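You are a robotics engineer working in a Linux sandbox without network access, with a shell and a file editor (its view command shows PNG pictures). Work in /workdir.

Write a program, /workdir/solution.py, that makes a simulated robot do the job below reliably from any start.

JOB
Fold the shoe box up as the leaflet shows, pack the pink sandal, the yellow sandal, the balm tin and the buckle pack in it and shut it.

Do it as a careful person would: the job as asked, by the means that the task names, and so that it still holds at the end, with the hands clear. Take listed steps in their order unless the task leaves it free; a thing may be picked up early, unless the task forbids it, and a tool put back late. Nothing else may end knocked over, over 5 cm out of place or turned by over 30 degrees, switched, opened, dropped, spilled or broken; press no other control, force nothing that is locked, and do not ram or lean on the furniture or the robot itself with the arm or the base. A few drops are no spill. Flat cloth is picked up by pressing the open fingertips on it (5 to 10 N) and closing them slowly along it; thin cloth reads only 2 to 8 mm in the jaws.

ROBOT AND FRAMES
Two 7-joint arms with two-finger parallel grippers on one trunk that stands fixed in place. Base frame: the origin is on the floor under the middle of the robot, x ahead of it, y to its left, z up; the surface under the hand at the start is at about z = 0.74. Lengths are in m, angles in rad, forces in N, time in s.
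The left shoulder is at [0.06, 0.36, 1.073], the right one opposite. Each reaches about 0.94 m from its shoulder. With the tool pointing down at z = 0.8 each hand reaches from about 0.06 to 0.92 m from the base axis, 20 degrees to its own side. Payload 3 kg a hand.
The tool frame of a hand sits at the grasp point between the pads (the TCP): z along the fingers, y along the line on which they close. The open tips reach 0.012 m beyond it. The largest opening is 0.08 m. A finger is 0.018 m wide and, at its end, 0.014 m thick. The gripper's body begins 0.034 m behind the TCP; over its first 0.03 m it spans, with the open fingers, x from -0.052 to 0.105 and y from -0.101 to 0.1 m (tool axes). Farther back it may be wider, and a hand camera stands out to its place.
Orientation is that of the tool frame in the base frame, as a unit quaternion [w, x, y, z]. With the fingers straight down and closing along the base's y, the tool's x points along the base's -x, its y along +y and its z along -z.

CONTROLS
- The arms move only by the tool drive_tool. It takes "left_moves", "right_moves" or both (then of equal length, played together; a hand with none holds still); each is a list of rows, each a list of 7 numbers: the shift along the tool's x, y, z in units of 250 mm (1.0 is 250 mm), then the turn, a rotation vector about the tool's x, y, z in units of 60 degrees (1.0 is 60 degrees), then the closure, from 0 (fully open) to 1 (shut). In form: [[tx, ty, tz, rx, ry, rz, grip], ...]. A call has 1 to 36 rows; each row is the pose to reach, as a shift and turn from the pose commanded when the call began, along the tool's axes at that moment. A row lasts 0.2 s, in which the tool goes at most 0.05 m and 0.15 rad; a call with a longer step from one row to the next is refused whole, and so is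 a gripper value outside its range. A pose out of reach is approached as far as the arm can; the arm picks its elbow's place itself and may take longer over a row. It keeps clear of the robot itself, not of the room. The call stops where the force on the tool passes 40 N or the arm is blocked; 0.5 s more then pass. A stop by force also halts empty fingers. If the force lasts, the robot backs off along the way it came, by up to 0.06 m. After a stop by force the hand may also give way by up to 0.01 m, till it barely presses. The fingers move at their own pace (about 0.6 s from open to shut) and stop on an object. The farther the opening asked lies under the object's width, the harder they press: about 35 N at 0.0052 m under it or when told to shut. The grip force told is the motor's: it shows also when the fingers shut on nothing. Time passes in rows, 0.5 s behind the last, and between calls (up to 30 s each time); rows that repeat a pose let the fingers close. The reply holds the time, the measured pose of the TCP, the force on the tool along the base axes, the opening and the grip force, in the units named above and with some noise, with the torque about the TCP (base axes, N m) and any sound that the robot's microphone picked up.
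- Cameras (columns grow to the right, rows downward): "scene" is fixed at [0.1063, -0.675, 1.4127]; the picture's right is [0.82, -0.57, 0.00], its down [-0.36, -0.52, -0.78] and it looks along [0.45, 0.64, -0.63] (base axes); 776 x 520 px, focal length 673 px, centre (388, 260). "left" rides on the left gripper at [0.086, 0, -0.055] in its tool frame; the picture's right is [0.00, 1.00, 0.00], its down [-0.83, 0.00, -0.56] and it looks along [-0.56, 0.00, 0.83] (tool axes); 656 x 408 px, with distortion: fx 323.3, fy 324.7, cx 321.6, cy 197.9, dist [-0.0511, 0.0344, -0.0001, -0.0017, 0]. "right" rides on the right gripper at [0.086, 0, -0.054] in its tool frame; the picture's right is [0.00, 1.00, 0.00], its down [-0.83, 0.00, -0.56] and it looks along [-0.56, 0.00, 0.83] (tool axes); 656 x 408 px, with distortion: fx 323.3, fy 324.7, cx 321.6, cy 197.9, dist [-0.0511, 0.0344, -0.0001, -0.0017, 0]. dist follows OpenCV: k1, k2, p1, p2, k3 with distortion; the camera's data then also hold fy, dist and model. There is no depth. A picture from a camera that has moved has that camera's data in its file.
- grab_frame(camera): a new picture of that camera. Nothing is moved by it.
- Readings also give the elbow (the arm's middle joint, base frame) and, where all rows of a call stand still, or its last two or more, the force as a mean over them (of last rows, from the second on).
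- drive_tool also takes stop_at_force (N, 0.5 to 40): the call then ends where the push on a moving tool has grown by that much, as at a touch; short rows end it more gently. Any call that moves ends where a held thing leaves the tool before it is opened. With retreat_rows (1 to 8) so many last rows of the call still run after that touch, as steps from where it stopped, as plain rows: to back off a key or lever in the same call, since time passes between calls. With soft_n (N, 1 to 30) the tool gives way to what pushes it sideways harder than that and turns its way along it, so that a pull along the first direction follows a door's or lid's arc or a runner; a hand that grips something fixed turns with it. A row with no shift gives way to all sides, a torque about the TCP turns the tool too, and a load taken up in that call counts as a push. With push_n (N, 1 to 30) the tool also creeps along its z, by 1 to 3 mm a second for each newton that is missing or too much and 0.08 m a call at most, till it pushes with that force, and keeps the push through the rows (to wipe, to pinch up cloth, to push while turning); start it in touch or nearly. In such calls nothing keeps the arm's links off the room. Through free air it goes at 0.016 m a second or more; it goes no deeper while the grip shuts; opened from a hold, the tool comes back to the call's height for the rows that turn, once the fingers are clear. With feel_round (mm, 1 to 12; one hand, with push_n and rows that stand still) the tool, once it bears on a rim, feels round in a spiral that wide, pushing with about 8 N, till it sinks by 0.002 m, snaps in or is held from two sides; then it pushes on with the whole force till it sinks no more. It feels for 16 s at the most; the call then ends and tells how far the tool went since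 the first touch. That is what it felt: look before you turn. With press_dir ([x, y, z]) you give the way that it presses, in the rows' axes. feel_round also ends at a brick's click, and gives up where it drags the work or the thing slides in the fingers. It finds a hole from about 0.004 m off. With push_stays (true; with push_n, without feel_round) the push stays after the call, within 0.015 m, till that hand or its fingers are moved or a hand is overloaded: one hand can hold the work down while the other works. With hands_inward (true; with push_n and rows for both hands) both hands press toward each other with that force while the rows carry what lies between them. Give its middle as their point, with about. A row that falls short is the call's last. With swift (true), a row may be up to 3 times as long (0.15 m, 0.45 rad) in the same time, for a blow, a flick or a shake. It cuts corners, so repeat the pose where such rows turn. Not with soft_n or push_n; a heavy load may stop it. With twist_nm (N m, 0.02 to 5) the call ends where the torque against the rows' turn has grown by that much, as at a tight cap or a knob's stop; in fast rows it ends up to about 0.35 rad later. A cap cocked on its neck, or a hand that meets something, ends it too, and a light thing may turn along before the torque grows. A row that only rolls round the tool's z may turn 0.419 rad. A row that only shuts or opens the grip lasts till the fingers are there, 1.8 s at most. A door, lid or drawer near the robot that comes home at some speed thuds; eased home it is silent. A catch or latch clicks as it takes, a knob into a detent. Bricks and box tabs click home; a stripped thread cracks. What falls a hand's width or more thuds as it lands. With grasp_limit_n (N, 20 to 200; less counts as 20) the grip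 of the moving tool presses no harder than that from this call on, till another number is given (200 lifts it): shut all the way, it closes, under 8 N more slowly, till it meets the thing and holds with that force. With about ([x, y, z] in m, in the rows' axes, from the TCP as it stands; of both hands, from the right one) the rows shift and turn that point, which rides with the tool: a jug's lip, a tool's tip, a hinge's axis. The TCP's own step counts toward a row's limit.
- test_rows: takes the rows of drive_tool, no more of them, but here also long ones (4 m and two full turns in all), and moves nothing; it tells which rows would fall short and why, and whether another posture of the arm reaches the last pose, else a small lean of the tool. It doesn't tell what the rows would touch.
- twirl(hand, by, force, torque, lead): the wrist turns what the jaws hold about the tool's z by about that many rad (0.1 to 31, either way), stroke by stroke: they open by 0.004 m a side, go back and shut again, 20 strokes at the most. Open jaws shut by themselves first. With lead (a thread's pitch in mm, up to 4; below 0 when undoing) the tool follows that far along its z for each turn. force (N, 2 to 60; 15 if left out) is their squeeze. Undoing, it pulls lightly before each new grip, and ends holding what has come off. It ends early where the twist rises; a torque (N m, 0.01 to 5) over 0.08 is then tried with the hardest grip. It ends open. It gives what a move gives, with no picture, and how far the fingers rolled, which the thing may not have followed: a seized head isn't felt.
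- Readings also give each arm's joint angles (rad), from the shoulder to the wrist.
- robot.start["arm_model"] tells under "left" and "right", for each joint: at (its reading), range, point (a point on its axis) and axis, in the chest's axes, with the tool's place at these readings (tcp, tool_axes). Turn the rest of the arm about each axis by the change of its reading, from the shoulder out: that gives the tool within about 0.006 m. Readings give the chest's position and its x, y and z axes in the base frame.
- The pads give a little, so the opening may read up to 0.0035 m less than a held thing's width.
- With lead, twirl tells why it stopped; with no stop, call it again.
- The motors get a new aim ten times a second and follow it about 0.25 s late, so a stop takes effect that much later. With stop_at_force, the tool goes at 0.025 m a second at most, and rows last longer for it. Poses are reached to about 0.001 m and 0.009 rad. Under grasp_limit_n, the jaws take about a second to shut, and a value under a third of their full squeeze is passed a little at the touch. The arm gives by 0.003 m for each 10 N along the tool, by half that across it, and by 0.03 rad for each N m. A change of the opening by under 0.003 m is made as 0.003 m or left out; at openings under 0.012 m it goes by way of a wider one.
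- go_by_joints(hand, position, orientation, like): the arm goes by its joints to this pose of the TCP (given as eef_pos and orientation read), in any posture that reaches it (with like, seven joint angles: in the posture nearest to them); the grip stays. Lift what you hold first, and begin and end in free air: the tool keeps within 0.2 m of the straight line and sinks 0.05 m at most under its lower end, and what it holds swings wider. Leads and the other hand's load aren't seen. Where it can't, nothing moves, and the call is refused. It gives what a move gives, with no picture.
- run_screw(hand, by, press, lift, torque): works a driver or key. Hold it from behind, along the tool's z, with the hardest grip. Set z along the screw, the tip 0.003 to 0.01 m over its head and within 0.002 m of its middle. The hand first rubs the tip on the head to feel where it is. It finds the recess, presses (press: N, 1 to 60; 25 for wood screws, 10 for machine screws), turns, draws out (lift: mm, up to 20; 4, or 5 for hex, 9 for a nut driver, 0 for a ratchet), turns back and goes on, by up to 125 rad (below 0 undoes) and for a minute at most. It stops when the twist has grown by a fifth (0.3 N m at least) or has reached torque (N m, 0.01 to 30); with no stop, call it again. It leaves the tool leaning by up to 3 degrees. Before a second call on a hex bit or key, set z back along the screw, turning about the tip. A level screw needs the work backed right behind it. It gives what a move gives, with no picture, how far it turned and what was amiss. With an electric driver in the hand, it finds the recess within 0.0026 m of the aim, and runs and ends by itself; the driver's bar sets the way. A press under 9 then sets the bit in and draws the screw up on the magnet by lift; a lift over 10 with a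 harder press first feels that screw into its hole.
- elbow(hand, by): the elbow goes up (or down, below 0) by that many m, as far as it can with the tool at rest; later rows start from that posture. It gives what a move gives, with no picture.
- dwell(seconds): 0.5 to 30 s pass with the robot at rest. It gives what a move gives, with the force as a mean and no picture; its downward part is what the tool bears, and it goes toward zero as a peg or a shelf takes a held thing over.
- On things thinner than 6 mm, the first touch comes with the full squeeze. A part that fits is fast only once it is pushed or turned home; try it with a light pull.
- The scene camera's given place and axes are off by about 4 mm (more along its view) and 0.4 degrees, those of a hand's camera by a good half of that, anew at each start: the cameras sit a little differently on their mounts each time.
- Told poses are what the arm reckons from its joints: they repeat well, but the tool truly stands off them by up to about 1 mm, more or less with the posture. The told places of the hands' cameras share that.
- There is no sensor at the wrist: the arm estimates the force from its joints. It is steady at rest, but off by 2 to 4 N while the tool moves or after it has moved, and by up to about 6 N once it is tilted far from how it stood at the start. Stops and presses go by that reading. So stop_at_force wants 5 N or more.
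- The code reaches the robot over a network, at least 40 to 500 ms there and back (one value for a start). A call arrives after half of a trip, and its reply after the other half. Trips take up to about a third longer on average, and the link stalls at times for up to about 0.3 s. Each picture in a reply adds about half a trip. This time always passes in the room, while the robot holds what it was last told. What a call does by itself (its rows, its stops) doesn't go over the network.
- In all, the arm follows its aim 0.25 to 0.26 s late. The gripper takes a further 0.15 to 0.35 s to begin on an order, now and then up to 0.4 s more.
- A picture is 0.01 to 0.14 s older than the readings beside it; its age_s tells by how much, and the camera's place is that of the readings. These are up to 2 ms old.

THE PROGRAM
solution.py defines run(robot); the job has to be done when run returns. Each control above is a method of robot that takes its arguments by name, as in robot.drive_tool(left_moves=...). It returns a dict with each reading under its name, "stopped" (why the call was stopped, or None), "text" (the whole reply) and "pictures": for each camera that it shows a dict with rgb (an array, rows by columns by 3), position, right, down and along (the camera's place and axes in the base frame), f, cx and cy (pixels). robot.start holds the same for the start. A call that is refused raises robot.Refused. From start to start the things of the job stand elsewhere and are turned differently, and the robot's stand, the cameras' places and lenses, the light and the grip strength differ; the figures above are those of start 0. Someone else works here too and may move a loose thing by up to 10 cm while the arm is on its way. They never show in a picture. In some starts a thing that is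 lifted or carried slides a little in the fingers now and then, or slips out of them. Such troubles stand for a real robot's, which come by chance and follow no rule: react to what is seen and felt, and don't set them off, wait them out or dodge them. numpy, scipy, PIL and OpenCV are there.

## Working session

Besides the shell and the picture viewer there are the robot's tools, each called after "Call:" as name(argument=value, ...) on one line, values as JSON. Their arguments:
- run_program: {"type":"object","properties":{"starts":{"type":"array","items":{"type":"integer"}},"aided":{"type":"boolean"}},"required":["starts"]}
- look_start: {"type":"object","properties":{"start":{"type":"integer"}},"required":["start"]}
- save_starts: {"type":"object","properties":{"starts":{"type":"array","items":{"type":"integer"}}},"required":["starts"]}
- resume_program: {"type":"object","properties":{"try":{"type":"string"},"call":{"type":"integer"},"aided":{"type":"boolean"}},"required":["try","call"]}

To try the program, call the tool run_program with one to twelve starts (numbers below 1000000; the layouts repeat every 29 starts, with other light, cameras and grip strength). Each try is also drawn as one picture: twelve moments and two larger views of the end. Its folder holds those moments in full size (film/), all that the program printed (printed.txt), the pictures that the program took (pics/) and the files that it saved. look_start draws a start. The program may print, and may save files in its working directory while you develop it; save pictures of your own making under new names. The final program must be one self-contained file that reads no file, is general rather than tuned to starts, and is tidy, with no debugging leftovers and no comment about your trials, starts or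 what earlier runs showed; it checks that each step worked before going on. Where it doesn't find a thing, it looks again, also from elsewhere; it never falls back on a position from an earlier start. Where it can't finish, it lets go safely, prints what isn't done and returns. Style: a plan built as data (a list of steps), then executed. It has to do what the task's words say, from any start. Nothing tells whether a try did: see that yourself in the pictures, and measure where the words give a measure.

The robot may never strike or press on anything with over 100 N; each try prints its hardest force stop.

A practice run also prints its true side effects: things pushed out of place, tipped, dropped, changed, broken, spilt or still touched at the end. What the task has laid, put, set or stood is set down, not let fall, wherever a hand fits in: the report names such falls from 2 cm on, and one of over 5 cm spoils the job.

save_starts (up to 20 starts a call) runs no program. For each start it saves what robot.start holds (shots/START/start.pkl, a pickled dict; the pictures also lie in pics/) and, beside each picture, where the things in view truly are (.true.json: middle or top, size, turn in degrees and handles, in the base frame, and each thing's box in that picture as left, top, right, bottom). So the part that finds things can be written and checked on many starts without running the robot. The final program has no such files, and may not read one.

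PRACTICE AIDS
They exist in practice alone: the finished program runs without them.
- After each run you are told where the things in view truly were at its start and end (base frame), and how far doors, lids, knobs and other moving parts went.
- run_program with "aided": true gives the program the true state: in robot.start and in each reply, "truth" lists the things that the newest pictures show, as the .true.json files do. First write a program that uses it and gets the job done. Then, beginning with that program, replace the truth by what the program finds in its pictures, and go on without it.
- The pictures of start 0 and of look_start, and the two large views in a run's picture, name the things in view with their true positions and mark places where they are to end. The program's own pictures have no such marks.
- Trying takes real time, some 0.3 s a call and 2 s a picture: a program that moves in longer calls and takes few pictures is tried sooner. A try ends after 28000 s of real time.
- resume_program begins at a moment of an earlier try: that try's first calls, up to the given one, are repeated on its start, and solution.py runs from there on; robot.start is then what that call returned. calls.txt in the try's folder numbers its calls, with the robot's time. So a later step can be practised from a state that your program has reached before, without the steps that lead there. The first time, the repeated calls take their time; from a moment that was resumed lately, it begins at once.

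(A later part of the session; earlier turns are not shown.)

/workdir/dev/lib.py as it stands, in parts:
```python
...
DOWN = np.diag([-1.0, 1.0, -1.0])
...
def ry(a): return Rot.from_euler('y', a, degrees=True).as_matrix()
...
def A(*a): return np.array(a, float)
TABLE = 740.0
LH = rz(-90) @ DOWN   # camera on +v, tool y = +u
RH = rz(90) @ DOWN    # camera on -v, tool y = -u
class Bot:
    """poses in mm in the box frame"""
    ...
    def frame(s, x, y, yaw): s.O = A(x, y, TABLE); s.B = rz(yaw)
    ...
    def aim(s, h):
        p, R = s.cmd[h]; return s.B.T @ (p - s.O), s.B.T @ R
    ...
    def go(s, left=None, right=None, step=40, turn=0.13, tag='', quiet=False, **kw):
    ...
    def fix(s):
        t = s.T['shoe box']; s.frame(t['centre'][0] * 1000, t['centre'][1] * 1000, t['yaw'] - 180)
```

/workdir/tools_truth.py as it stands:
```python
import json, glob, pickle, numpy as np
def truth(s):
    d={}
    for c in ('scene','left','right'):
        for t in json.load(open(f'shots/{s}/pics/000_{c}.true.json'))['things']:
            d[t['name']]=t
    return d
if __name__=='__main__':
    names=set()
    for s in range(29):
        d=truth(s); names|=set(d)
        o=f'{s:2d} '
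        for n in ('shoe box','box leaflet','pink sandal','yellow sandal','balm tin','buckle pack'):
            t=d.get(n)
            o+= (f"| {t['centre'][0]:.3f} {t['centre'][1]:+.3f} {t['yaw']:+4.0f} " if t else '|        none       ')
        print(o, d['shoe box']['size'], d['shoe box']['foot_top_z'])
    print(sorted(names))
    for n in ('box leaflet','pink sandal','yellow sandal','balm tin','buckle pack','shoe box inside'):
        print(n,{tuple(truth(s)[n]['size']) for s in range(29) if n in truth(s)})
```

```bash
cd /workdir; for f in e11 e12 roll2 e17 e18 e22 e23 e24; do echo "#### $f"; cat dev/$f.py; done
```

```text
#### e11
def run(robot):
    b = Bot(robot); b.here()
    b.go(left=(A(60, 200, 200), LH, 80), right=(A(0, -200, 200), RH, 70), quiet=True)
    hold(b, 'right', 0, -46, rx(14) @ RH)
    b.snap('left', False)
    for s in (-1, 1):
        b.fix(); f = Fold('left', LH, (s, 0), 106.5, 52, 49.7)
        lift(b, f); b.fix()
        mv(b, 'left', [f.pose(57, 8), f.pose(55, 3), f.pose(52, 1.5), f.pose(48, 1.2)] + arc(f, 9, 60, 7, squeeze=6), quiet=True)
        mv(b, 'left', [f.pose(45, 36), f.pose(50, 70)], quiet=True); b.snap('left', False)
    hold(b, 'right', 0, -195, rx(8) @ RH); b.snap('left')
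    for s in (1, -1):
        b.fix(); f = Fold('left', LH, (s, 0), 106.5, 0, 49.7)
        mv(b, 'left', [f.pose(52, 70), f.pose(52, 11)] + arc(f, 24, 166, 11, squeeze=0), tag='over')
        b.r.dwell(seconds=10); b.snap('left')
        mv(b, 'left', arc(f, 166, 75, 11, squeeze=0, da=15) + [f.pose(20, 70)], quiet=True)
        b.snap('left')
    b.fix()
    for su in (-1, 1): ear(b, 'left', LH, su, 1, 48, 150, 8)
    b.snap('left')
    rise(b, 'right'); b.go(left=(A(0, 170, 100), LH), right=(A(0, -195, 100), RH, 80), quiet=True)
    hold(b, 'left', 0, 165, rx(-8) @ LH); b.snap('right', False); b.fix()
    for su in (-1, 1): ear(b, 'right', RH, su, -1, 44, 150, 8)
    rise(b, 'left'); b.go(left=(A(0, 220, 120), LH), right=(A(0, -120, 120), RH, 0), quiet=True)
    hold(b, 'right', 35, -25, ry(-9) @ rx(10) @ RH, g=0); b.go(left=(A(0, 170, 110), DOWN), quiet=True); b.snap('left'); b.fix()
    f = Fold('left', DOWN, (0, 1), 81.5, 15, 105)
    lift(b, f, n=9, to=32, d=4, more=0); b.fix()
    mv(b, 'left', [f.pose(112, 30), f.pose(112, 8), f.pose(110, 3), f.pose(107, 1.5), f.pose(105, 1.2), f.pose(103, 1.2)] + arc(f, 5, 88, 8, squeeze=3, tilt=lambda a: np.clip(a * .5 - 2, 3, 33), da=3.5), tag='raise')
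    mv(b, 'left', [f.pose(40, 85, 33), f.pose(75, 65, 25), f.pose(100, 65, 20), f.pose(110, 120, 3, 38)], quiet=True)
    hold(b, 'right', 0, -195, rx(8) @ RH); b.snap('left'); b.fix()
    g = 40
    def up(a):
        r, z = f.face(105, a)
        return A(0, 81.5 + r + 14 + g / 2, z - 12 + 12), DOWN, g
    s = up(30)
    mv(b, 'left', [(s[0] + A(0, 5, 50), DOWN, g), (s[0] + A(0, 5, 0), DOWN, g)] + [up(a) for a in np.arange(30, 91, 5)], tag='up'); b.snap('left')
    for phis in ((10, 20, 30, 40, 50), (60, 70, 80, 90), (100, 110)):
        mv(b, 'left', [roll_pose(p, g) for p in phis], step=5, tag=f'{phis[-1]}'); b.snap('left')
    b.save()
#### e12
def run(robot):
    b = Bot(robot); b.snap('left', False); b.fix()
    f = Fold('left', DOWN, (0, 1), 81.5, 0, 103.5)
    z0 = lift2(b, f, to=15, d=7, more=1, rest=3); b.fix()
    mv(b, 'left', [f.pose(r, z0 + z) for r, z in ((110, 3), (108, 1), (106, .3), (104, 0), (102, 0), (100, 0))] + arc(f, 5, 88, 8, squeeze=4, tilt=lambda a: np.clip(a * .5 - 2, 3, 33), da=3.5), tag='raise')
    mv(b, 'left', [f.pose(40, 85, 33), f.pose(75, 65, 25), f.pose(100, 65, 20), f.pose(110, 120, 3, 38)], quiet=True)
    hold(b, 'right', 0, -195, rx(8) @ RH); b.snap('left'); b.fix()
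    g = 40
    def up(a):
        r, z = f.face(103.5, a)
        return A(0, 81.5 + r + 14 + g / 2, z - 12 + 12), DOWN, g
    s = up(30)
    mv(b, 'left', [(s[0] + A(0, 5, 50), DOWN, g), (s[0] + A(0, 5, 0), DOWN, g)] + [up(a) for a in np.arange(30, 91, 5)], tag='up'); b.snap('left')
    for phis in ((10, 20, 30, 40, 50), (60, 70, 80, 90), (100, 110), (120, 130)):
        mv(b, 'left', [roll_pose(p, g) for p in phis], step=5, tag=f'{phis[-1]}'); b.snap('left'); b.snap('scene', False)
    b.save()
#### roll2
def run(robot):
    b = Bot(robot); b.snap('left', False); b.fix(); b.g['left'] = 40
    for v, z, g in ((65, 20, 40), (73, 20, 24), (76, 20, 0)):
        mv(b, 'left', [(A(0, v, z), DOWN, g)] * 2, step=4, tag=f'{g}'); b.snap('left')
    for t in (4, 8, 12, 16, 8, 0):
        R = rx(-t) @ DOWN; gap = b.last['left_finger_gap'] * 1000
        mv(b, 'left', [(A(0, 83, 8) - R @ A(0, gap / 2, 12), R, 0)] * 2, step=4, tag=f't{t}'); b.snap('left')
    mv(b, 'left', [(A(0, 78, 20), DOWN, 0), (A(0, 78, 20), DOWN, 30)], tag='open'); b.snap('left')
    mv(b, 'left', [(A(0, 78, 130), DOWN, 30)], tag='up'); b.snap('left')
    b.save()
#### e17
def run(robot):
    b = Bot(robot); b.snap('left', False); b.fix()
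    rise(b, 'right'); b.go(left=(A(0, 60, 150), LH, 70), right=(A(0, -290, 120), RH, 80), quiet=True)
    for s in (-1, 1):
        hold(b, 'left', 0, -152, rx(-12) @ LH); b.go(right=(A(s * 100, -250, 90), RH), quiet=True); b.snap('right', False); b.fix()
        f = Fold('right', RH, (s, 0), 102, -248, 42)
        z0 = s1(b, f); b.fix(); L = f.L
        mv(b, 'right', [f.pose(L + r, z0 + z, 2.5) for r, z in ((6, 2), (4, .5), (2, 0), (0, 0), (-2, 0), (-4, 0))] + arc(f, 12, 60, 7, squeeze=6), tag='s2')
        mv(b, 'right', [f.pose(40, 32), f.pose(48, 20)], quiet=True); b.snap('right'); b.fix()
        mv(b, 'right', [f.pose(46, 8)] + arc(f, 24, 168, 10, squeeze=0), tag='over')
        b.r.dwell(seconds=10); b.snap('right')
        mv(b, 'right', arc(f, 168, 75, 10, squeeze=0, da=15) + [f.pose(20, 70)], quiet=True); b.snap('right')
    rise(b, 'left'); b.go(left=(A(0, 78, 120), DOWN, 40), right=(A(0, -300, 130), DOWN, 80), quiet=True)
    b.snap('left', False); b.fix()
    b.go(left=[(A(0, 78, 100), DOWN, 40), (A(0, 78, 30), DOWN, 40), (A(0, 78, 30), DOWN, 0)], tag='grasp')
    b.snap('right'); b.fix()
    b.save()
#### e18
def run(robot):
    b = Bot(robot); b.snap('right', False); b.fix()
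    f = Fold('right', DOWN, (0, -1), 283.7, 0, 41.3); L = f.L
    z0 = s1(b, f, pin=True); b.fix()
    P = lambda r, z: pinned(f, r, z, 4 + z0)
    def at(a, ov=7, squeeze=7):
        r, z = f.face(L, a); z = max(z - ov, z0); t = np.degrees(np.arcsin((4 + z0 - z) / 94))
        return P(r - ov * sd(t) - squeeze * np.clip((70 - a) / 40, 0, 1), z)
    mv(b, 'right', [f.pose(L + r, z0 + z, 2.5) for r, z in ((6, 2), (4, .5), (2, 0), (0, 0), (-2, 0), (-4, 0))] + [at(a) for a in np.arange(12, 61, 6)], tag='s2'); b.snap('right')
    mv(b, 'right', [P(35, 29), P(48, 20)], quiet=True); b.snap('right'); b.fix()
    mv(b, 'right', [f.pose(46, 8)] + arc(f, 24, 168, 10, squeeze=0), tag='over')
    b.r.dwell(seconds=10); b.snap('right')
    mv(b, 'right', arc(f, 168, 75, 10, squeeze=0, da=15) + [f.pose(20, 70)], quiet=True); b.snap('right'); b.snap('scene')
    b.save()
#### e22
def run(robot):
    b = Bot(robot); b.snap('right', False); b.fix()
    def grip(al, be, g, s=32):
        T = al + be; k = np.interp(T, [0, 36, 66], [-6, -4, 18]); v, z = lidpt(al, be) + s * A(sd(k), cd(k))
        return A(0, v, z), rx(-k) @ DOWN, g
    mv(b, 'right', [grip(0, 0, 70, 80), grip(0, 0, 70), grip(0, 0, 0), grip(0, 0, 0)], tag='grip'); b.snap('right')
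    mv(b, 'right', [grip(a, a / 10, 0) for a in np.arange(4, 61, 4)], tag='lift'); b.r.dwell(seconds=3); b.snap('right')
    mv(b, 'right', [grip(a, 1, 0) for a in (50, 40, 30)] + [grip(30, 1, 50)] * 2 + [grip(30, 1, 50, 90)], tag='open'); b.snap('right')
    def at(T):
        be = np.interp(T, [10, 105], [0, 15]) if T <= 105 else T - 90
        return lidpush(T - be, be, 15, np.interp(T, [20, 60], [42, 32]))
    p, R, g = at(20)
    mv(b, 'right', [(p + A(0, -50, 90), R, g), (p + A(0, -20, 0), R, g)], tag='behind'); b.snap('right')
    mv(b, 'right', [at(T) for T in np.arange(20, 121, 5)], tag='raise'); b.r.dwell(seconds=8); b.snap('scene')
    mv(b, 'right', [at(T) for T in np.arange(110, 39, -10)], tag='back'); b.snap('scene')
    b.go(left=[(A(0, 78, 30), DOWN, 30)] * 3 + [(A(0, 78, 100), DOWN, 30), (A(0, 130, 100), LH, 60)], tag='off'); b.snap('left'); b.snap('scene')
    b.save()
#### e23
def run(robot):
    b = Bot(robot); b.snap('left', False); b.fix()
    b.go(left=[front(100, 80, 25), front(95, 35, 25), front(84, 35, 25)], tag='stop')
    p, R = b.aim('right'); q, Q, g = lidfinger(50)
    mv(b, 'right', [(p + A(0, -60, 30), R), (q + A(0, -60, 30), Q, g), (q + A(0, -15, 0), Q, g)], tag='behind'); b.snap('scene')
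    for Ts in (range(50, 76, 5), range(80, 101, 5), range(105, 121, 5), range(125, 136, 5)):
        mv(b, 'right', [lidfinger(T) for T in Ts], tag=f'{Ts[-1]}'); b.snap('scene')
    b.go(left=[front(135, 35, 25), front(135, 57, 15)], tag='leave'); b.snap('scene')
    mv(b, 'right', [lidfinger(T) for T in range(140, 161, 5)], tag='160'); b.snap('scene')
    for v in (90, 80, 72, 68):
        b.go(left=[front(v, 57, 12)], tag=f'tuck {v}', step=8); b.snap('scene')
    mv(b, 'right', [lidfinger(T) for T in (163, 166, 169, 171)], tag='171'); b.snap('scene')
    b.go(left=[front(80, 57, 12), front(140, 90, 12)], tag='leave', step=10); b.snap('scene')
    mv(b, 'right', [lidfinger(T) for T in (174, 177, 180)], tag='180'); b.snap('scene')
    mv(b, 'right', [lidfinger(180, sink=3)] * 2, tag='sink'); b.snap('scene')
    p, R = b.aim('right'); mv(b, 'right', [(p + A(0, -5, 5), R), (p + A(0, -10, 60), R), (p + A(0, -150, 150), DOWN)], tag='away'); b.snap('scene')
    b.r.dwell(seconds=30); b.snap('scene')
    b.save()
#### e24
def run(robot):
    b = Bot(robot); b.snap('left', False); b.fix(); b.g['left'] = b.g['right'] = 60
    b.go(left=[front(140, 35, 25), front(140, 140, 35)], tag='leave')
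    mv(b, 'right', [lidfinger(T) for T in range(140, 153, 4)], tag='152'); b.snap('left'); b.snap('scene', False)
    for phis in ((20, 40, 60), (70, 80, 90), (100, 110)):
        b.go(left=[front(*flappt(29, p, 31), 35) for p in phis], tag=f'tuck {phis[-1]}', step=8); b.snap('left')
    for gas in ((26, 23, 20), (18, 16), (14, 12)):
        b.go(left=[front(*flappt(ga + 1, 112 + (26 - ga) * .5, min(31, 31 - (21 - ga) * 1.5)), 35 - (29 - ga)) for ga in gas], right=[lidfinger(180 - ga) for ga in gas], tag=f'down {gas[-1]}', step=8); b.snap('left'); b.snap('scene', False)
    b.go(left=[front(80, 68, 18), front(140, 100, 18)], tag='leave', step=10); b.snap('scene')
    mv(b, 'right', [lidfinger(T) for T in (171, 174, 177, 180)], tag='180'); b.snap('scene')
    mv(b, 'right', [lidfinger(180, sink=4)] * 2, tag='sink'); b.snap('scene')
    p, R = b.aim('right'); mv(b, 'right', [(p + A(0, -5, 5), R), (p + A(0, -10, 60), R), (p + A(0, -150, 150), DOWN)], tag='away'); b.snap('scene')
    b.r.dwell(seconds=30); b.snap('scene')
    b.save()
```

```bash
cd /workdir; python3 tools_truth.py; cat dev/vis.py; cat dev/mk.sh; cat tmp/top.py; ls shots/0 shots/0/pics; cat shots/0/pics/*scene*.true.json | head -c 5000
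```

```text
 0 | 0.447 +0.064 +169 | 0.723 +0.062  -89 | 0.397 +0.386  -42 | 0.722 -0.261 -149 | 0.563 +0.371 +171 | 0.401 -0.319 -111  [0.213, 0.163, 0.003] [0.74, 0.743]
 1 | 0.512 -0.037 -174 |        none       | 0.478 +0.281  -18 | 0.479 -0.457  +86 | 0.698 +0.233 +132 | 0.725 -0.339  +82  [0.213, 0.163, 0.003] [0.74, 0.743]
 2 | 0.572 -0.012 +173 |        none       | 0.549 +0.382 -152 | 0.466 -0.420  -12 | 0.464 +0.259 -119 | 0.705 -0.372 +122  [0.213, 0.163, 0.003] [0.74, 0.743]
 3 | 0.541 +0.088 -176 |        none       | 0.404 +0.426  -39 | 0.344 -0.231 -156 | 0.553 +0.425  -90 | 0.566 -0.348  +30  [0.213, 0.163, 0.003] [0.74, 0.743]
 4 | 0.663 -0.010 +171 |        none       | 0.614 +0.337  -68 | 0.514 -0.421  +68 | 0.699 +0.229  -95 | 0.694 -0.425  +81  [0.213, 0.163, 0.003] [0.74, 0.743]
 5 | 0.437 +0.092 +151 | 0.771 -0.071  -98 | 0.351 +0.378  +91 | 0.302 -0.383  +53 | 0.429 +0.372  +76 | 0.476 -0.248  -82  [0.213, 0.163, 0.003] [0.74, 0.743]
 6 | 0.520 +0.083 +179 |        none       | 0.551 +0.420 +135 | 0.431 -0.363 -143 | 0.694 +0.428   -2 | 0.591 -0.322  -34  [0.213, 0.163, 0.003] [0.74, 0.743]
 7 | 0.630 +0.145 -170 |        none       | 0.557 +0.462 -135 | 0.753 -0.349 -165 | 0.729 +0.418 -124 | 0.609 -0.254  +69  [0.213, 0.163, 0.003] [0.74, 0.743]
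 8 | 0.530 +0.039 +179 |        none       | 0.647 +0.299  +64 |        none       | 0.419 +0.292  +74 | 0.535 -0.367 -133  [0.213, 0.163, 0.003] [0.74, 0.743]
 9 | 0.530 +0.037 -172 |        none       | 0.432 +0.278  +83 | 0.364 -0.370 -143 | 0.409 +0.412  +54 | 0.462 -0.437  -94  [0.213, 0.163, 0.003] [0.74, 0.743]
10 | 0.586 +0.103 +156 |        none       | 0.843 +0.347 -110 | 0.531 -0.304  -78 | 0.609 +0.344 +147 | 0.729 -0.200  -45  [0.213, 0.163, 0.003] [0.74, 0.743]
11 | 0.462 +0.055 +178 |        none       | 0.517 +0.427 -114 | 0.423 -0.350  -34 | 0.572 +0.310  +46 | 0.677 -0.215 -113  [0.213, 0.163, 0.003] [0.74, 0.743]
12 | 0.494 +0.050 +174 |        none       | 0.487 +0.390  -45 | 0.350 -0.331   -2 | 0.364 +0.364  -43 | 0.523 -0.348  +74  [0.213, 0.163, 0.003] [0.74, 0.743]
13 | 0.667 +0.134 +167 |        none       | 0.505 +0.386 -158 | 0.644 -0.375  -31 | 0.670 +0.388  +43 | 0.773 -0.283 +179  [0.213, 0.163, 0.003] [0.74, 0.743]
14 | 0.501 +0.037 +156 | 0.860 -0.155  -90 | 0.548 +0.347  +67 | 0.532 -0.386 -162 | 0.840 +0.193  +14 | 0.602 -0.239  +97  [0.213, 0.163, 0.003] [0.74, 0.743]
15 | 0.431 +0.125 -149 | 0.790 +0.112  -84 | 0.334 +0.388  +12 | 0.358 -0.315 -106 | 0.576 +0.348  +38 | 0.565 -0.357  -54  [0.213, 0.163, 0.003] [0.74, 0.743]
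16 | 0.522 +0.097 -175 |        none       | 0.419 +0.385 +167 | 0.414 -0.405 -136 | 0.750 +0.258 -134 | 0.554 -0.323 -135  [0.213, 0.163, 0.003] [0.74, 0.743]
17 | 0.469 +0.123 -171 | 0.755 +0.003  -85 | 0.383 +0.381  -36 | 0.474 -0.382 +139 | 0.674 +0.360 +174 | 0.422 -0.237 -165  [0.213, 0.163, 0.003] [0.74, 0.743]
18 | 0.464 +0.090 +161 | 0.786 -0.050  -97 | 0.437 +0.388 +169 | 0.514 -0.377  -60 | 0.660 +0.350 -106 | 0.394 -0.322 -146  [0.213, 0.163, 0.003] [0.74, 0.743]
19 | 0.601 +0.018 -156 |        none       | 0.548 +0.383   -4 | 0.642 -0.408 +122 | 0.532 +0.250 -144 | 0.516 -0.287  -79  [0.213, 0.163, 0.003] [0.74, 0.743]
20 | 0.455 +0.005 +148 | 0.808 -0.042  -98 | 0.447 +0.324   -2 | 0.548 -0.317 +159 | 0.717 +0.249  +19 | 0.570 -0.413  +91  [0.213, 0.163, 0.003] [0.74, 0.743]
21 | 0.343 +0.026 -176 | 0.683 -0.011 -101 | 0.406 +0.333  +70 | 0.489 -0.400  +79 | 0.612 +0.285  -44 | 0.389 -0.369   +1  [0.213, 0.163, 0.003] [0.74, 0.743]
22 | 0.608 +0.069 -154 |        none       | 0.626 +0.397 -164 | 0.517 -0.359  -37 | 0.799 +0.295   -2 | 0.766 -0.342  -41  [0.213, 0.163, 0.003] [0.74, 0.743]
23 | 0.534 +0.152 +145 |        none       | 0.732 +0.387  +10 | 0.699 -0.351 -111 | 0.434 +0.438  -72 | 0.457 -0.274 -132  [0.213, 0.163, 0.003] [0.74, 0.743]
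24 | 0.469 +0.176 +175 |        none       | 0.390 +0.435  +29 | 0.378 -0.353 -130 | 0.712 +0.419 +132 | 0.533 -0.259   -9  [0.213, 0.163, 0.003] [0.74, 0.743]
25 | 0.461 +0.002 -165 |        none       | 0.465 +0.371 +157 | 0.465 -0.405  +47 | 0.572 +0.229 +165 | 0.607 -0.365 +103  [0.213, 0.163, 0.003] [0.74, 0.743]
26 | 0.516 -0.081 +153 |        none       | 0.754 +0.349 -157 | 0.561 -0.476 -147 | 0.721 +0.181  -39 | 0.648 -0.329 -112  [0.213, 0.163, 0.003] [0.74, 0.743]
27 | 0.646 +0.015 +143 |        none       | 0.520 +0.363 +106 | 0.549 -0.391 -172 | 0.659 +0.323 -150 | 0.847 -0.217  +47  [0.213, 0.163, 0.003] [0.74, 0.743]
28 | 0.478 +0.096 +154 |        none       | 0.556 +0.397  +15 | 0.399 -0.361  -99 | 0.416 +0.346  -73 | 0.704 -0.319 +120  [0.213, 0.163, 0.003] [0.74, 0.743]
['balm tin', 'box leaflet', 'buckle pack', 'guide pin', 'pink sandal', 'shoe box', 'shoe box back wall', 'shoe box front wall', 'shoe box inner wall', 'shoe box inside', 'shoe box left back ear', 'shoe box left front ear', 'shoe box left lid wing', 'shoe box left side', 'shoe box lid', 'shoe box lid flap', 'shoe box right back ear', 'shoe box right front ear', 'shoe box right lid wing', 'shoe box right side', 'shoe box wall top', 'yellow sandal']
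box leaflet {(0.42, 0.193, 0.265)}
pink sandal {(0.122, 0.048, 0.039)}
yellow sandal {(0.122, 0.048, 0.039)}
balm tin {(0.048, 0.048, 0.021)}
buckle pack {(0.052, 0.034, 0.022)}
shoe box inside {(0.186, 0.126)}
import pickle, cv2, numpy as np, glob, sys
def project(p,P):
    d=P-p['position']; z=d@p['along']; x=d@p['right']/z; y=d@p['down']/z
    if 'dist' in p:
        k1,k2,p1,p2,k3=p['dist']; r=x*x+y*y; f=1+k1*r+k2*r*r+k3*r**3
        x,y=x*f+2*p1*x*y+p2*(r+2*x*x), y*f+p1*(r+2*y*y)+2*p2*x*y
    return p['f']*x+p['cx'], p.get('fy',p['f'])*y+p['cy']
def last(k=1): return sorted(glob.glob('/workdir/runs/*'),key=lambda d:int(d.split('/')[-1].split('_')[0]))[-k]
def bright(im,g=0.65): return (255*(im/255.)**g).astype('u1')
def grid(ims,n):
    h=max(i.shape[0] for i in ims); w=max(i.shape[1] for i in ims)
    ims=[cv2.copyMakeBorder(i,0,h-i.shape[0],0,w-i.shape[1],0) for i in ims]
    while len(ims)%n: ims.append(ims[0]*0)
    return np.vstack([np.hstack(ims[i:i+n]) for i in range(0,len(ims),n)])
if __name__=='__main__':
    # vis.py [cols] [indices...]: the pictures the last run took
    s=pickle.load(open(last()+'/shots.pkl','rb'))
    idx=[int(a) for a in sys.argv[2:]] or range(len(s))
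    ims=[]
    for i in idx:
        p=s[i]; im=p['rgb'][:,:,::-1]
        if 'dist' in p: im=cv2.rotate(im,cv2.ROTATE_180)
        else: im=cv2.resize(im,(609,408),interpolation=cv2.INTER_AREA)
        im=bright(im,0.75); cv2.putText(im,str(i),(5,25),0,0.8,(0,255,255),2); ims.append(im)
    cv2.imwrite('/workdir/tmp/a.png',grid(ims,int(sys.argv[1]) if len(sys.argv)>1 else 2))
#!/bin/sh
cat /workdir/dev/lib.py /workdir/dev/prim.py "$1" > /workdir/solution.py
import sys; sys.path.insert(0,'/workdir/dev')
from vis import *
ims=[]
for s in [int(a) for a in sys.argv[1:]]:
    p=pickle.load(open(f'/workdir/shots/{s}/start.pkl','rb'))['pictures']['scene']
    sc=0.45
    X,Y=np.meshgrid(np.arange(1100,150,-1/sc),np.arange(650,-750,-1/sc),indexing='ij')
    u,v=project(p,np.stack([X,Y,0*X+740],-1)/1000)
    im=bright(cv2.remap(p['rgb'],u.astype('f4'),v.astype('f4'),cv2.INTER_LINEAR)[:,:,::-1]).copy()
    for x in range(200,1100,100): cv2.putText(im,f'-{x}',(0,int((1100-x)*sc)+4),0,0.4,(0,255,255))
    for y in range(-700,650,100): cv2.putText(im,f'|{y}',(int((650-y)*sc)-2,12),0,0.35,(0,255,255))
    cv2.putText(im,str(s),(40,50),0,1,(0,0,255),2)
    ims.append(im)
cv2.imwrite('/workdir/tmp/a.png',grid(ims,3))
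shots/0:
pics
start.pkl

shots/0/pics:
000_left.json
000_left.png
000_left.true.json
000_right.json
000_right.png
000_right.true.json
000_scene.json
000_scene.png
000_scene.true.json
{"time_s": 0.0, "things": [{"name": "shoe box", "centre": [0.447, 0.064, 0.741], "size": [0.213, 0.163, 0.003], "yaw": 169.0, "tilt": 0, "foot_top_z": [0.74, 0.743], "box": [219, 236, 383, 334]}, {"name": "pink sandal", "centre": [0.397, 0.386, 0.76], "size": [0.122, 0.048, 0.039], "yaw": -42.0, "tilt": 0, "foot_top_z": [0.74, 0.779], "box": [154, 175, 223, 207]}, {"name": "shoe box inside", "top": [0.446, 0.062, 0.743], "size": [0.186, 0.126], "yaw": 169.0}, {"name": "yellow sandal", "centre": [0.722, -0.261, 0.76], "size": [0.122, 0.048, 0.039], "yaw": -149.0, "tilt": 0, "foot_top_z": [0.74, 0.779], "box": [558, 286, 601, 361]}, {"name": "balm tin", "centre": [0.563, 0.371, 0.75], "size": [0.048, 0.048, 0.021], "yaw": 171.0, "tilt": 0, "foot_top_z": [0.74, 0.761], "box": [262, 159, 288, 181]}, {"name": "buckle pack", "centre": [0.401, -0.319, 0.751], "size": [0.052, 0.034, 0.022], "yaw": -111.0, "tilt": 0, "foot_top_z": [0.74, 0.762], "box": [405, 439, 447, 494]}, {"name": "shoe box left lid wing", "centre": [0.523, -0.166, 0.741], "handles": [[0.535, -0.18, 0.741]], "moves": "turns", "axis": [-0.2, -0.98, 0.0], "pivot": [0.505, -0.159, 0.741], "now": 0.0, "shut_open": [90.0, 0.0], "box": [395, 317, 460, 386]}, {"name": "shoe box left back ear", "centre": [0.554, -0.065, 0.741], "handles": [[0.54, -0.084, 0.741]], "moves": "turns", "axis": [-0.98, 0.2, 0.0], "pivot": [0.56, -0.039, 0.741], "now": 0.0, "shut_open": [90.0, 0.0], "box": [384, 285, 420, 317]}, {"name": "box leaflet", "centre": [0.723, 0.062, 0.873], "size": [0.42, 0.193, 0.265], "yaw": -89.0, "tilt": 0, "foot_top_z": [0.74, 1.005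], "box": [328, 33, 570, 312]}, {"name": "shoe box inner wall", "centre": [0.479, 0.222, 0.741], "handles": [[0.482, 0.238, 0.741]], "moves": "turns", "axis": [0.98, -0.2, 0.0], "pivot": [0.474, 0.199, 0.741], "now": -0.0, "shut_open": [90.0, 0.0], "box": [210, 205, 332, 247]}, {"name": "shoe box wall top", "centre": [0.473, 0.196, 0.741], "moves": "turns", "axis": [0.98, -0.2, 0.0], "pivot": [0.473, 0.192, 0.741], "now": -0.0, "shut_open": [90.0, 0.0], "box": [214, 219, 334, 249]}, {"name": "shoe box front wall", "centre": [0.468, 0.168, 0.741], "moves": "turns", "axis": [0.98, -0.2, 0.0], "pivot": [0.463, 0.144, 0.741], "now": -0.0, "shut_open": [90.0, 0.0], "box": [212, 220, 345, 267]}, {"name": "shoe box left side", "centre": [0.575, 0.038, 0.741], "moves": "turns", "axis": [-0.2, -0.98, 0.0], "pivot": [0.551, 0.043, 0.741], "now": 0.0, "shut_open": [90.0, 0.0], "box": [346, 230, 411, 294]}, {"name": "shoe box left front ear", "centre": [0.596, 0.143, 0.741], "handles": [[0.591, 0.168, 0.741]], "moves": "turns", "axis": [0.98, -0.2, 0.0], "pivot": [0.591, 0.115, 0.741], "now": -0.0, "shut_open": [90.0, 0.0], "box": [336, 213, 371, 236]}, {"name": "shoe box right front ear", "centre": [0.34, 0.196, 0.741], "handles": [[0.348, 0.217, 0.741]], "moves": "turns", "axis": [0.98, -0.2, 0.0], "pivot": [0.333, 0.167, 0.741], "now": -0.0, "shut_open": [90.0, 0.0], "box": [186, 248, 218, 276]}, {"name": "shoe box lid", "centre": [0.406, -0.139, 0.741], "moves": "turns", "axis": [-0.98, 0.2, 0.0], "pivot": [0.421, -0.064, 0.741], "now": 0.0, "shut_open": [90.0, 0.0], "box": [256, 316, 441, 443]}]}
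```

View /workdir/start0/pics/000_scene.png

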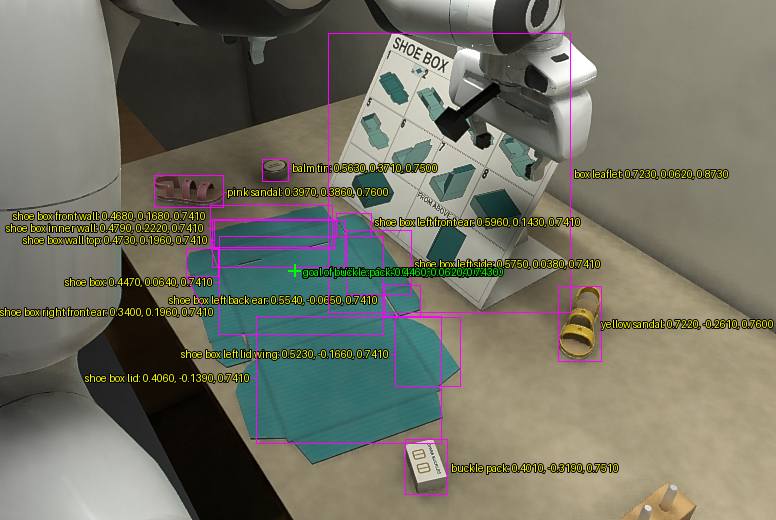

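```bash
cd /workdir; python3 tmp/top.py 0 1 2 3 4 5 6 7 8 9 10 11
```

```text
(no output)
```

View /workdir/tmp/a.png

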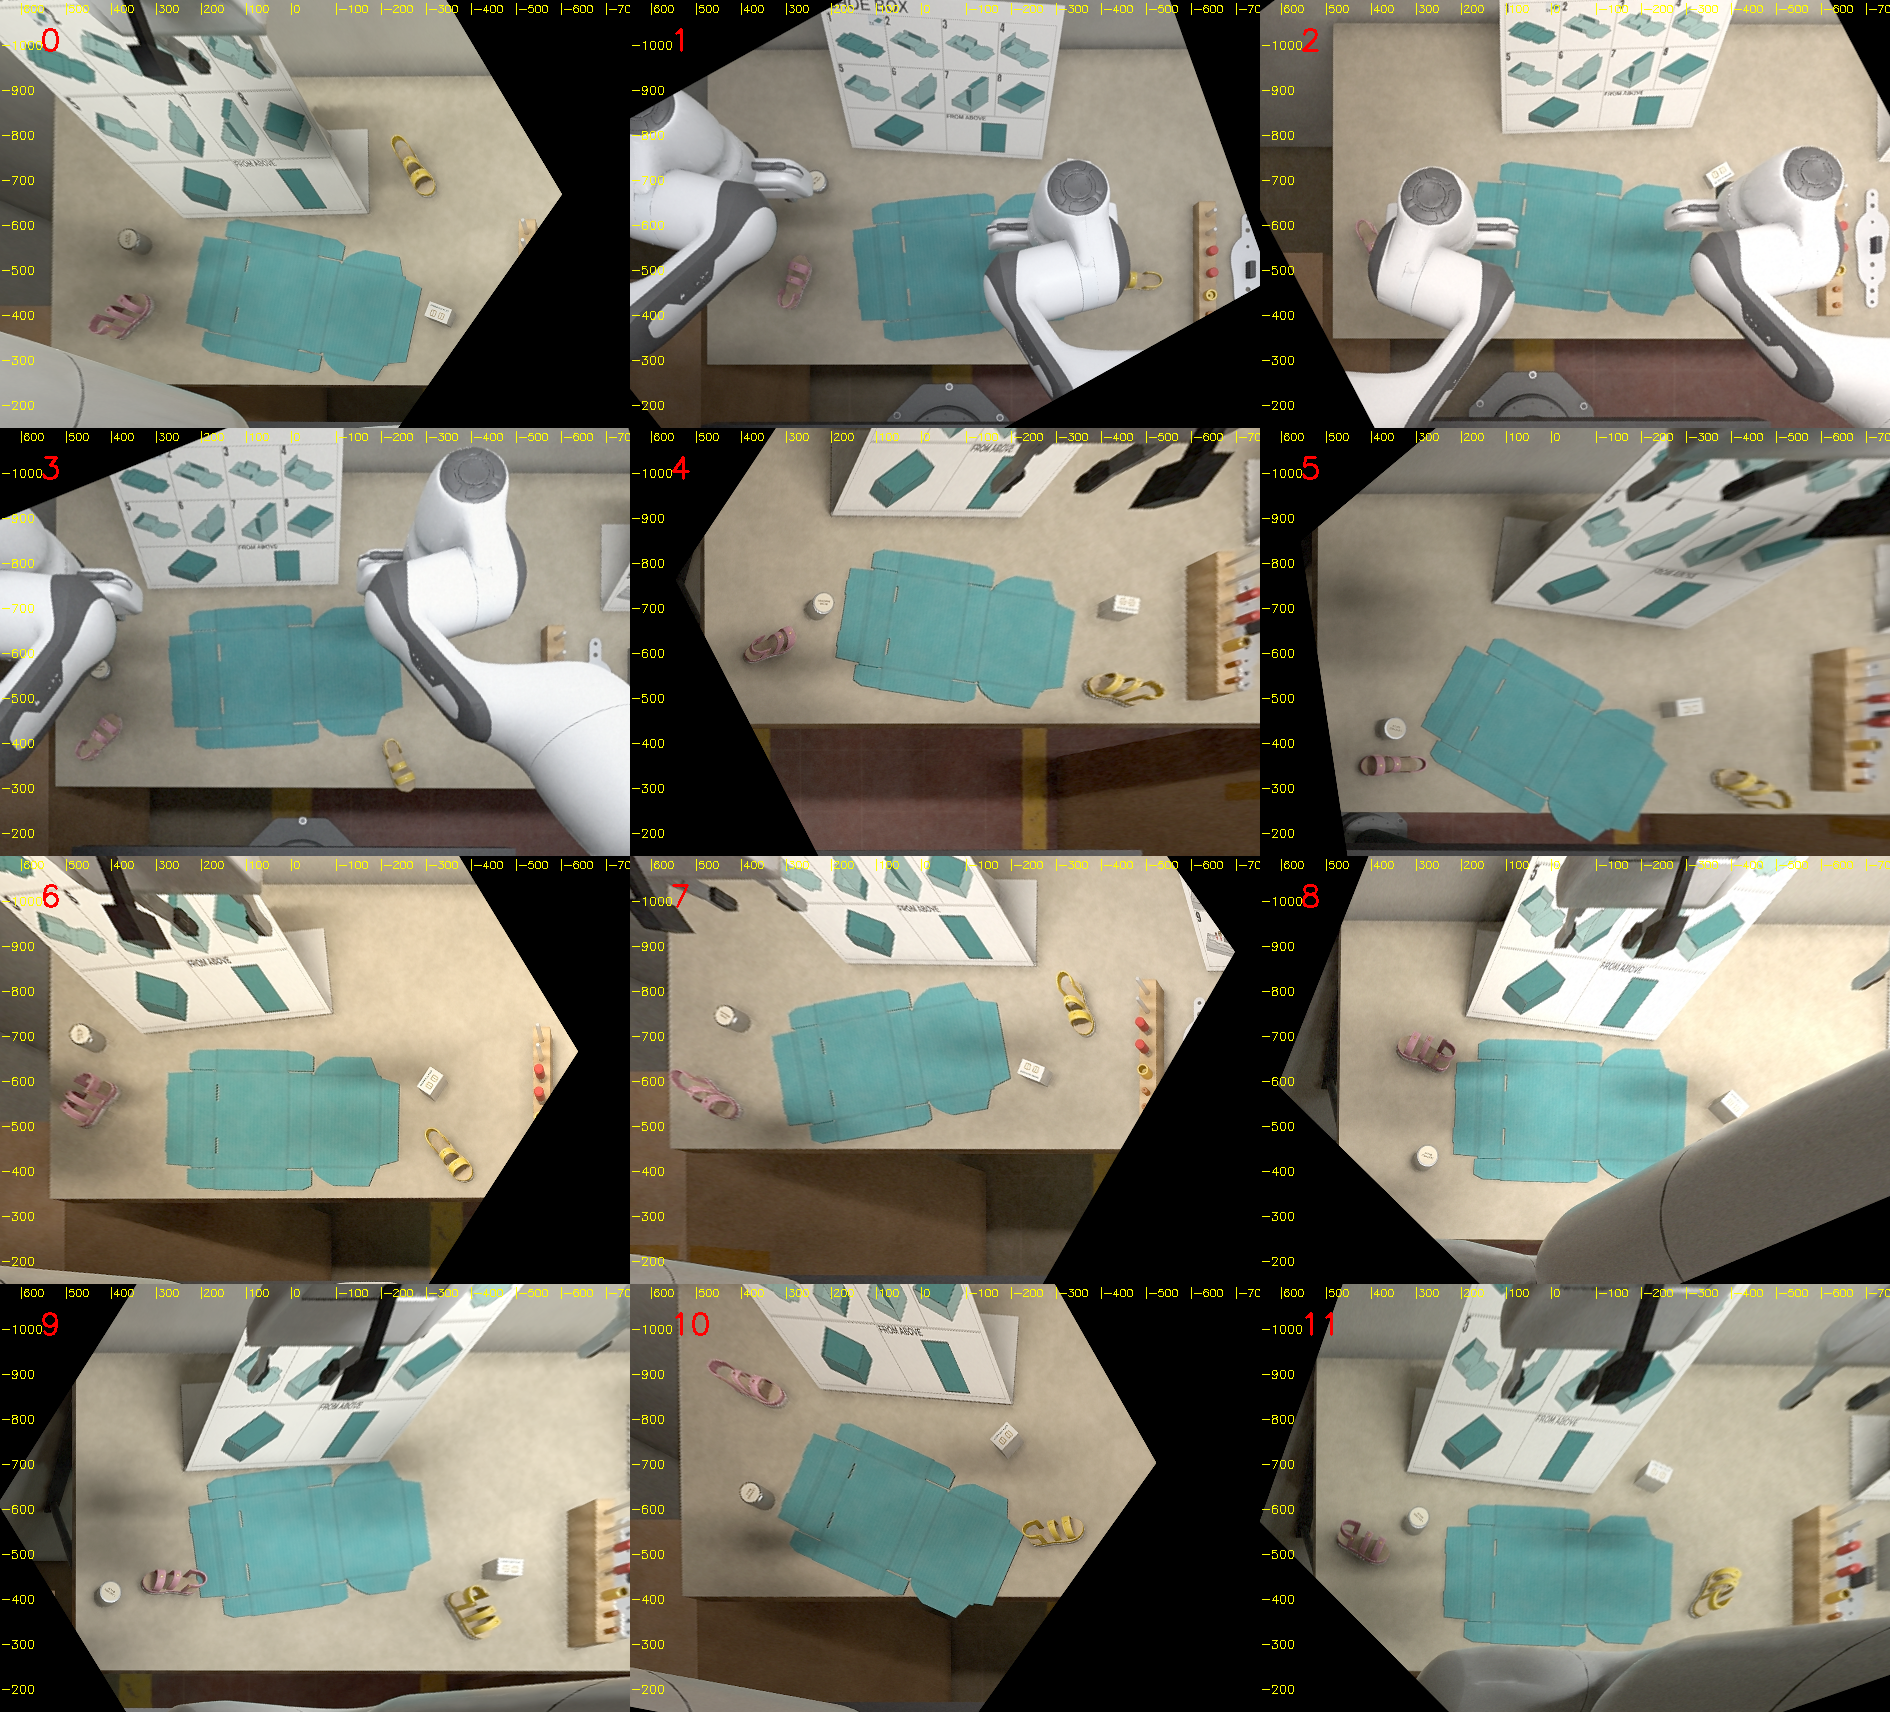

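```bash
cd /workdir
cat > dev/c1.py <<'E'
def run(robot):
    b = Bot(robot); b.O = A(0, 0, TABLE); data = []
    def shot(cam, tag):
        r = robot.grab_frame(camera=cam)
        T = r['truth']; T = T['things'] if isinstance(T, dict) else T
        for t in T: b.T[t['name']] = t
        data.append(dict(tag=tag, cam=cam, pic=r['pictures'][cam], truth=T, read={k: v for k, v in r.items() if k not in ('pictures', 'truth', 'text')}))
    up = {h: (A(*b.aim(h)[0][:2], 390), DOWN) for h in ('left', 'right')}
    b.go(left=[up['left'], (A(430, 270, 390), ry(20) @ DOWN)], right=[up['right'], (A(430, -270, 390), ry(20) @ DOWN)], quiet=True)
    for c in ('left', 'right', 'scene'): shot(c, 's1')
    b.go(left=(A(500, 300, 340), DOWN), right=(A(500, -300, 340), DOWN), quiet=True)
    for c in ('left', 'right'): shot(c, 's2')
    b.fix()
    b.go(left=(A(0, 170, 190), LH), right=(A(0, -290, 190), RH), quiet=True)
    for c in ('left', 'right'): shot(c, 's3')
    b.frame(0, 0, 0)
    for l, r in (('pink sandal', 'yellow sandal'), ('balm tin', 'buckle pack')):
        P = [A(*b.T[n]['centre'][:2], 0) * 1000 for n in (l, r)]
        b.go(left=(A(430, 330, 300), DOWN), right=(A(430, -330, 300), DOWN), quiet=True)
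        for tag, d, R in (('top', A(40, 0, 150), ry(20) @ DOWN), ('obl', A(-10, 0, 110), DOWN)):
            b.go(left=(P[0] + d, R), right=(P[1] + d, R), quiet=True)
            shot('left', tag + ' ' + l); shot('right', tag + ' ' + r)
    pickle.dump(dict(data=data, model=robot.start['arm_model']), open('data.pkl', 'wb'))
E
dev/mk.sh dev/c1.py
```

```text
(no output)
```

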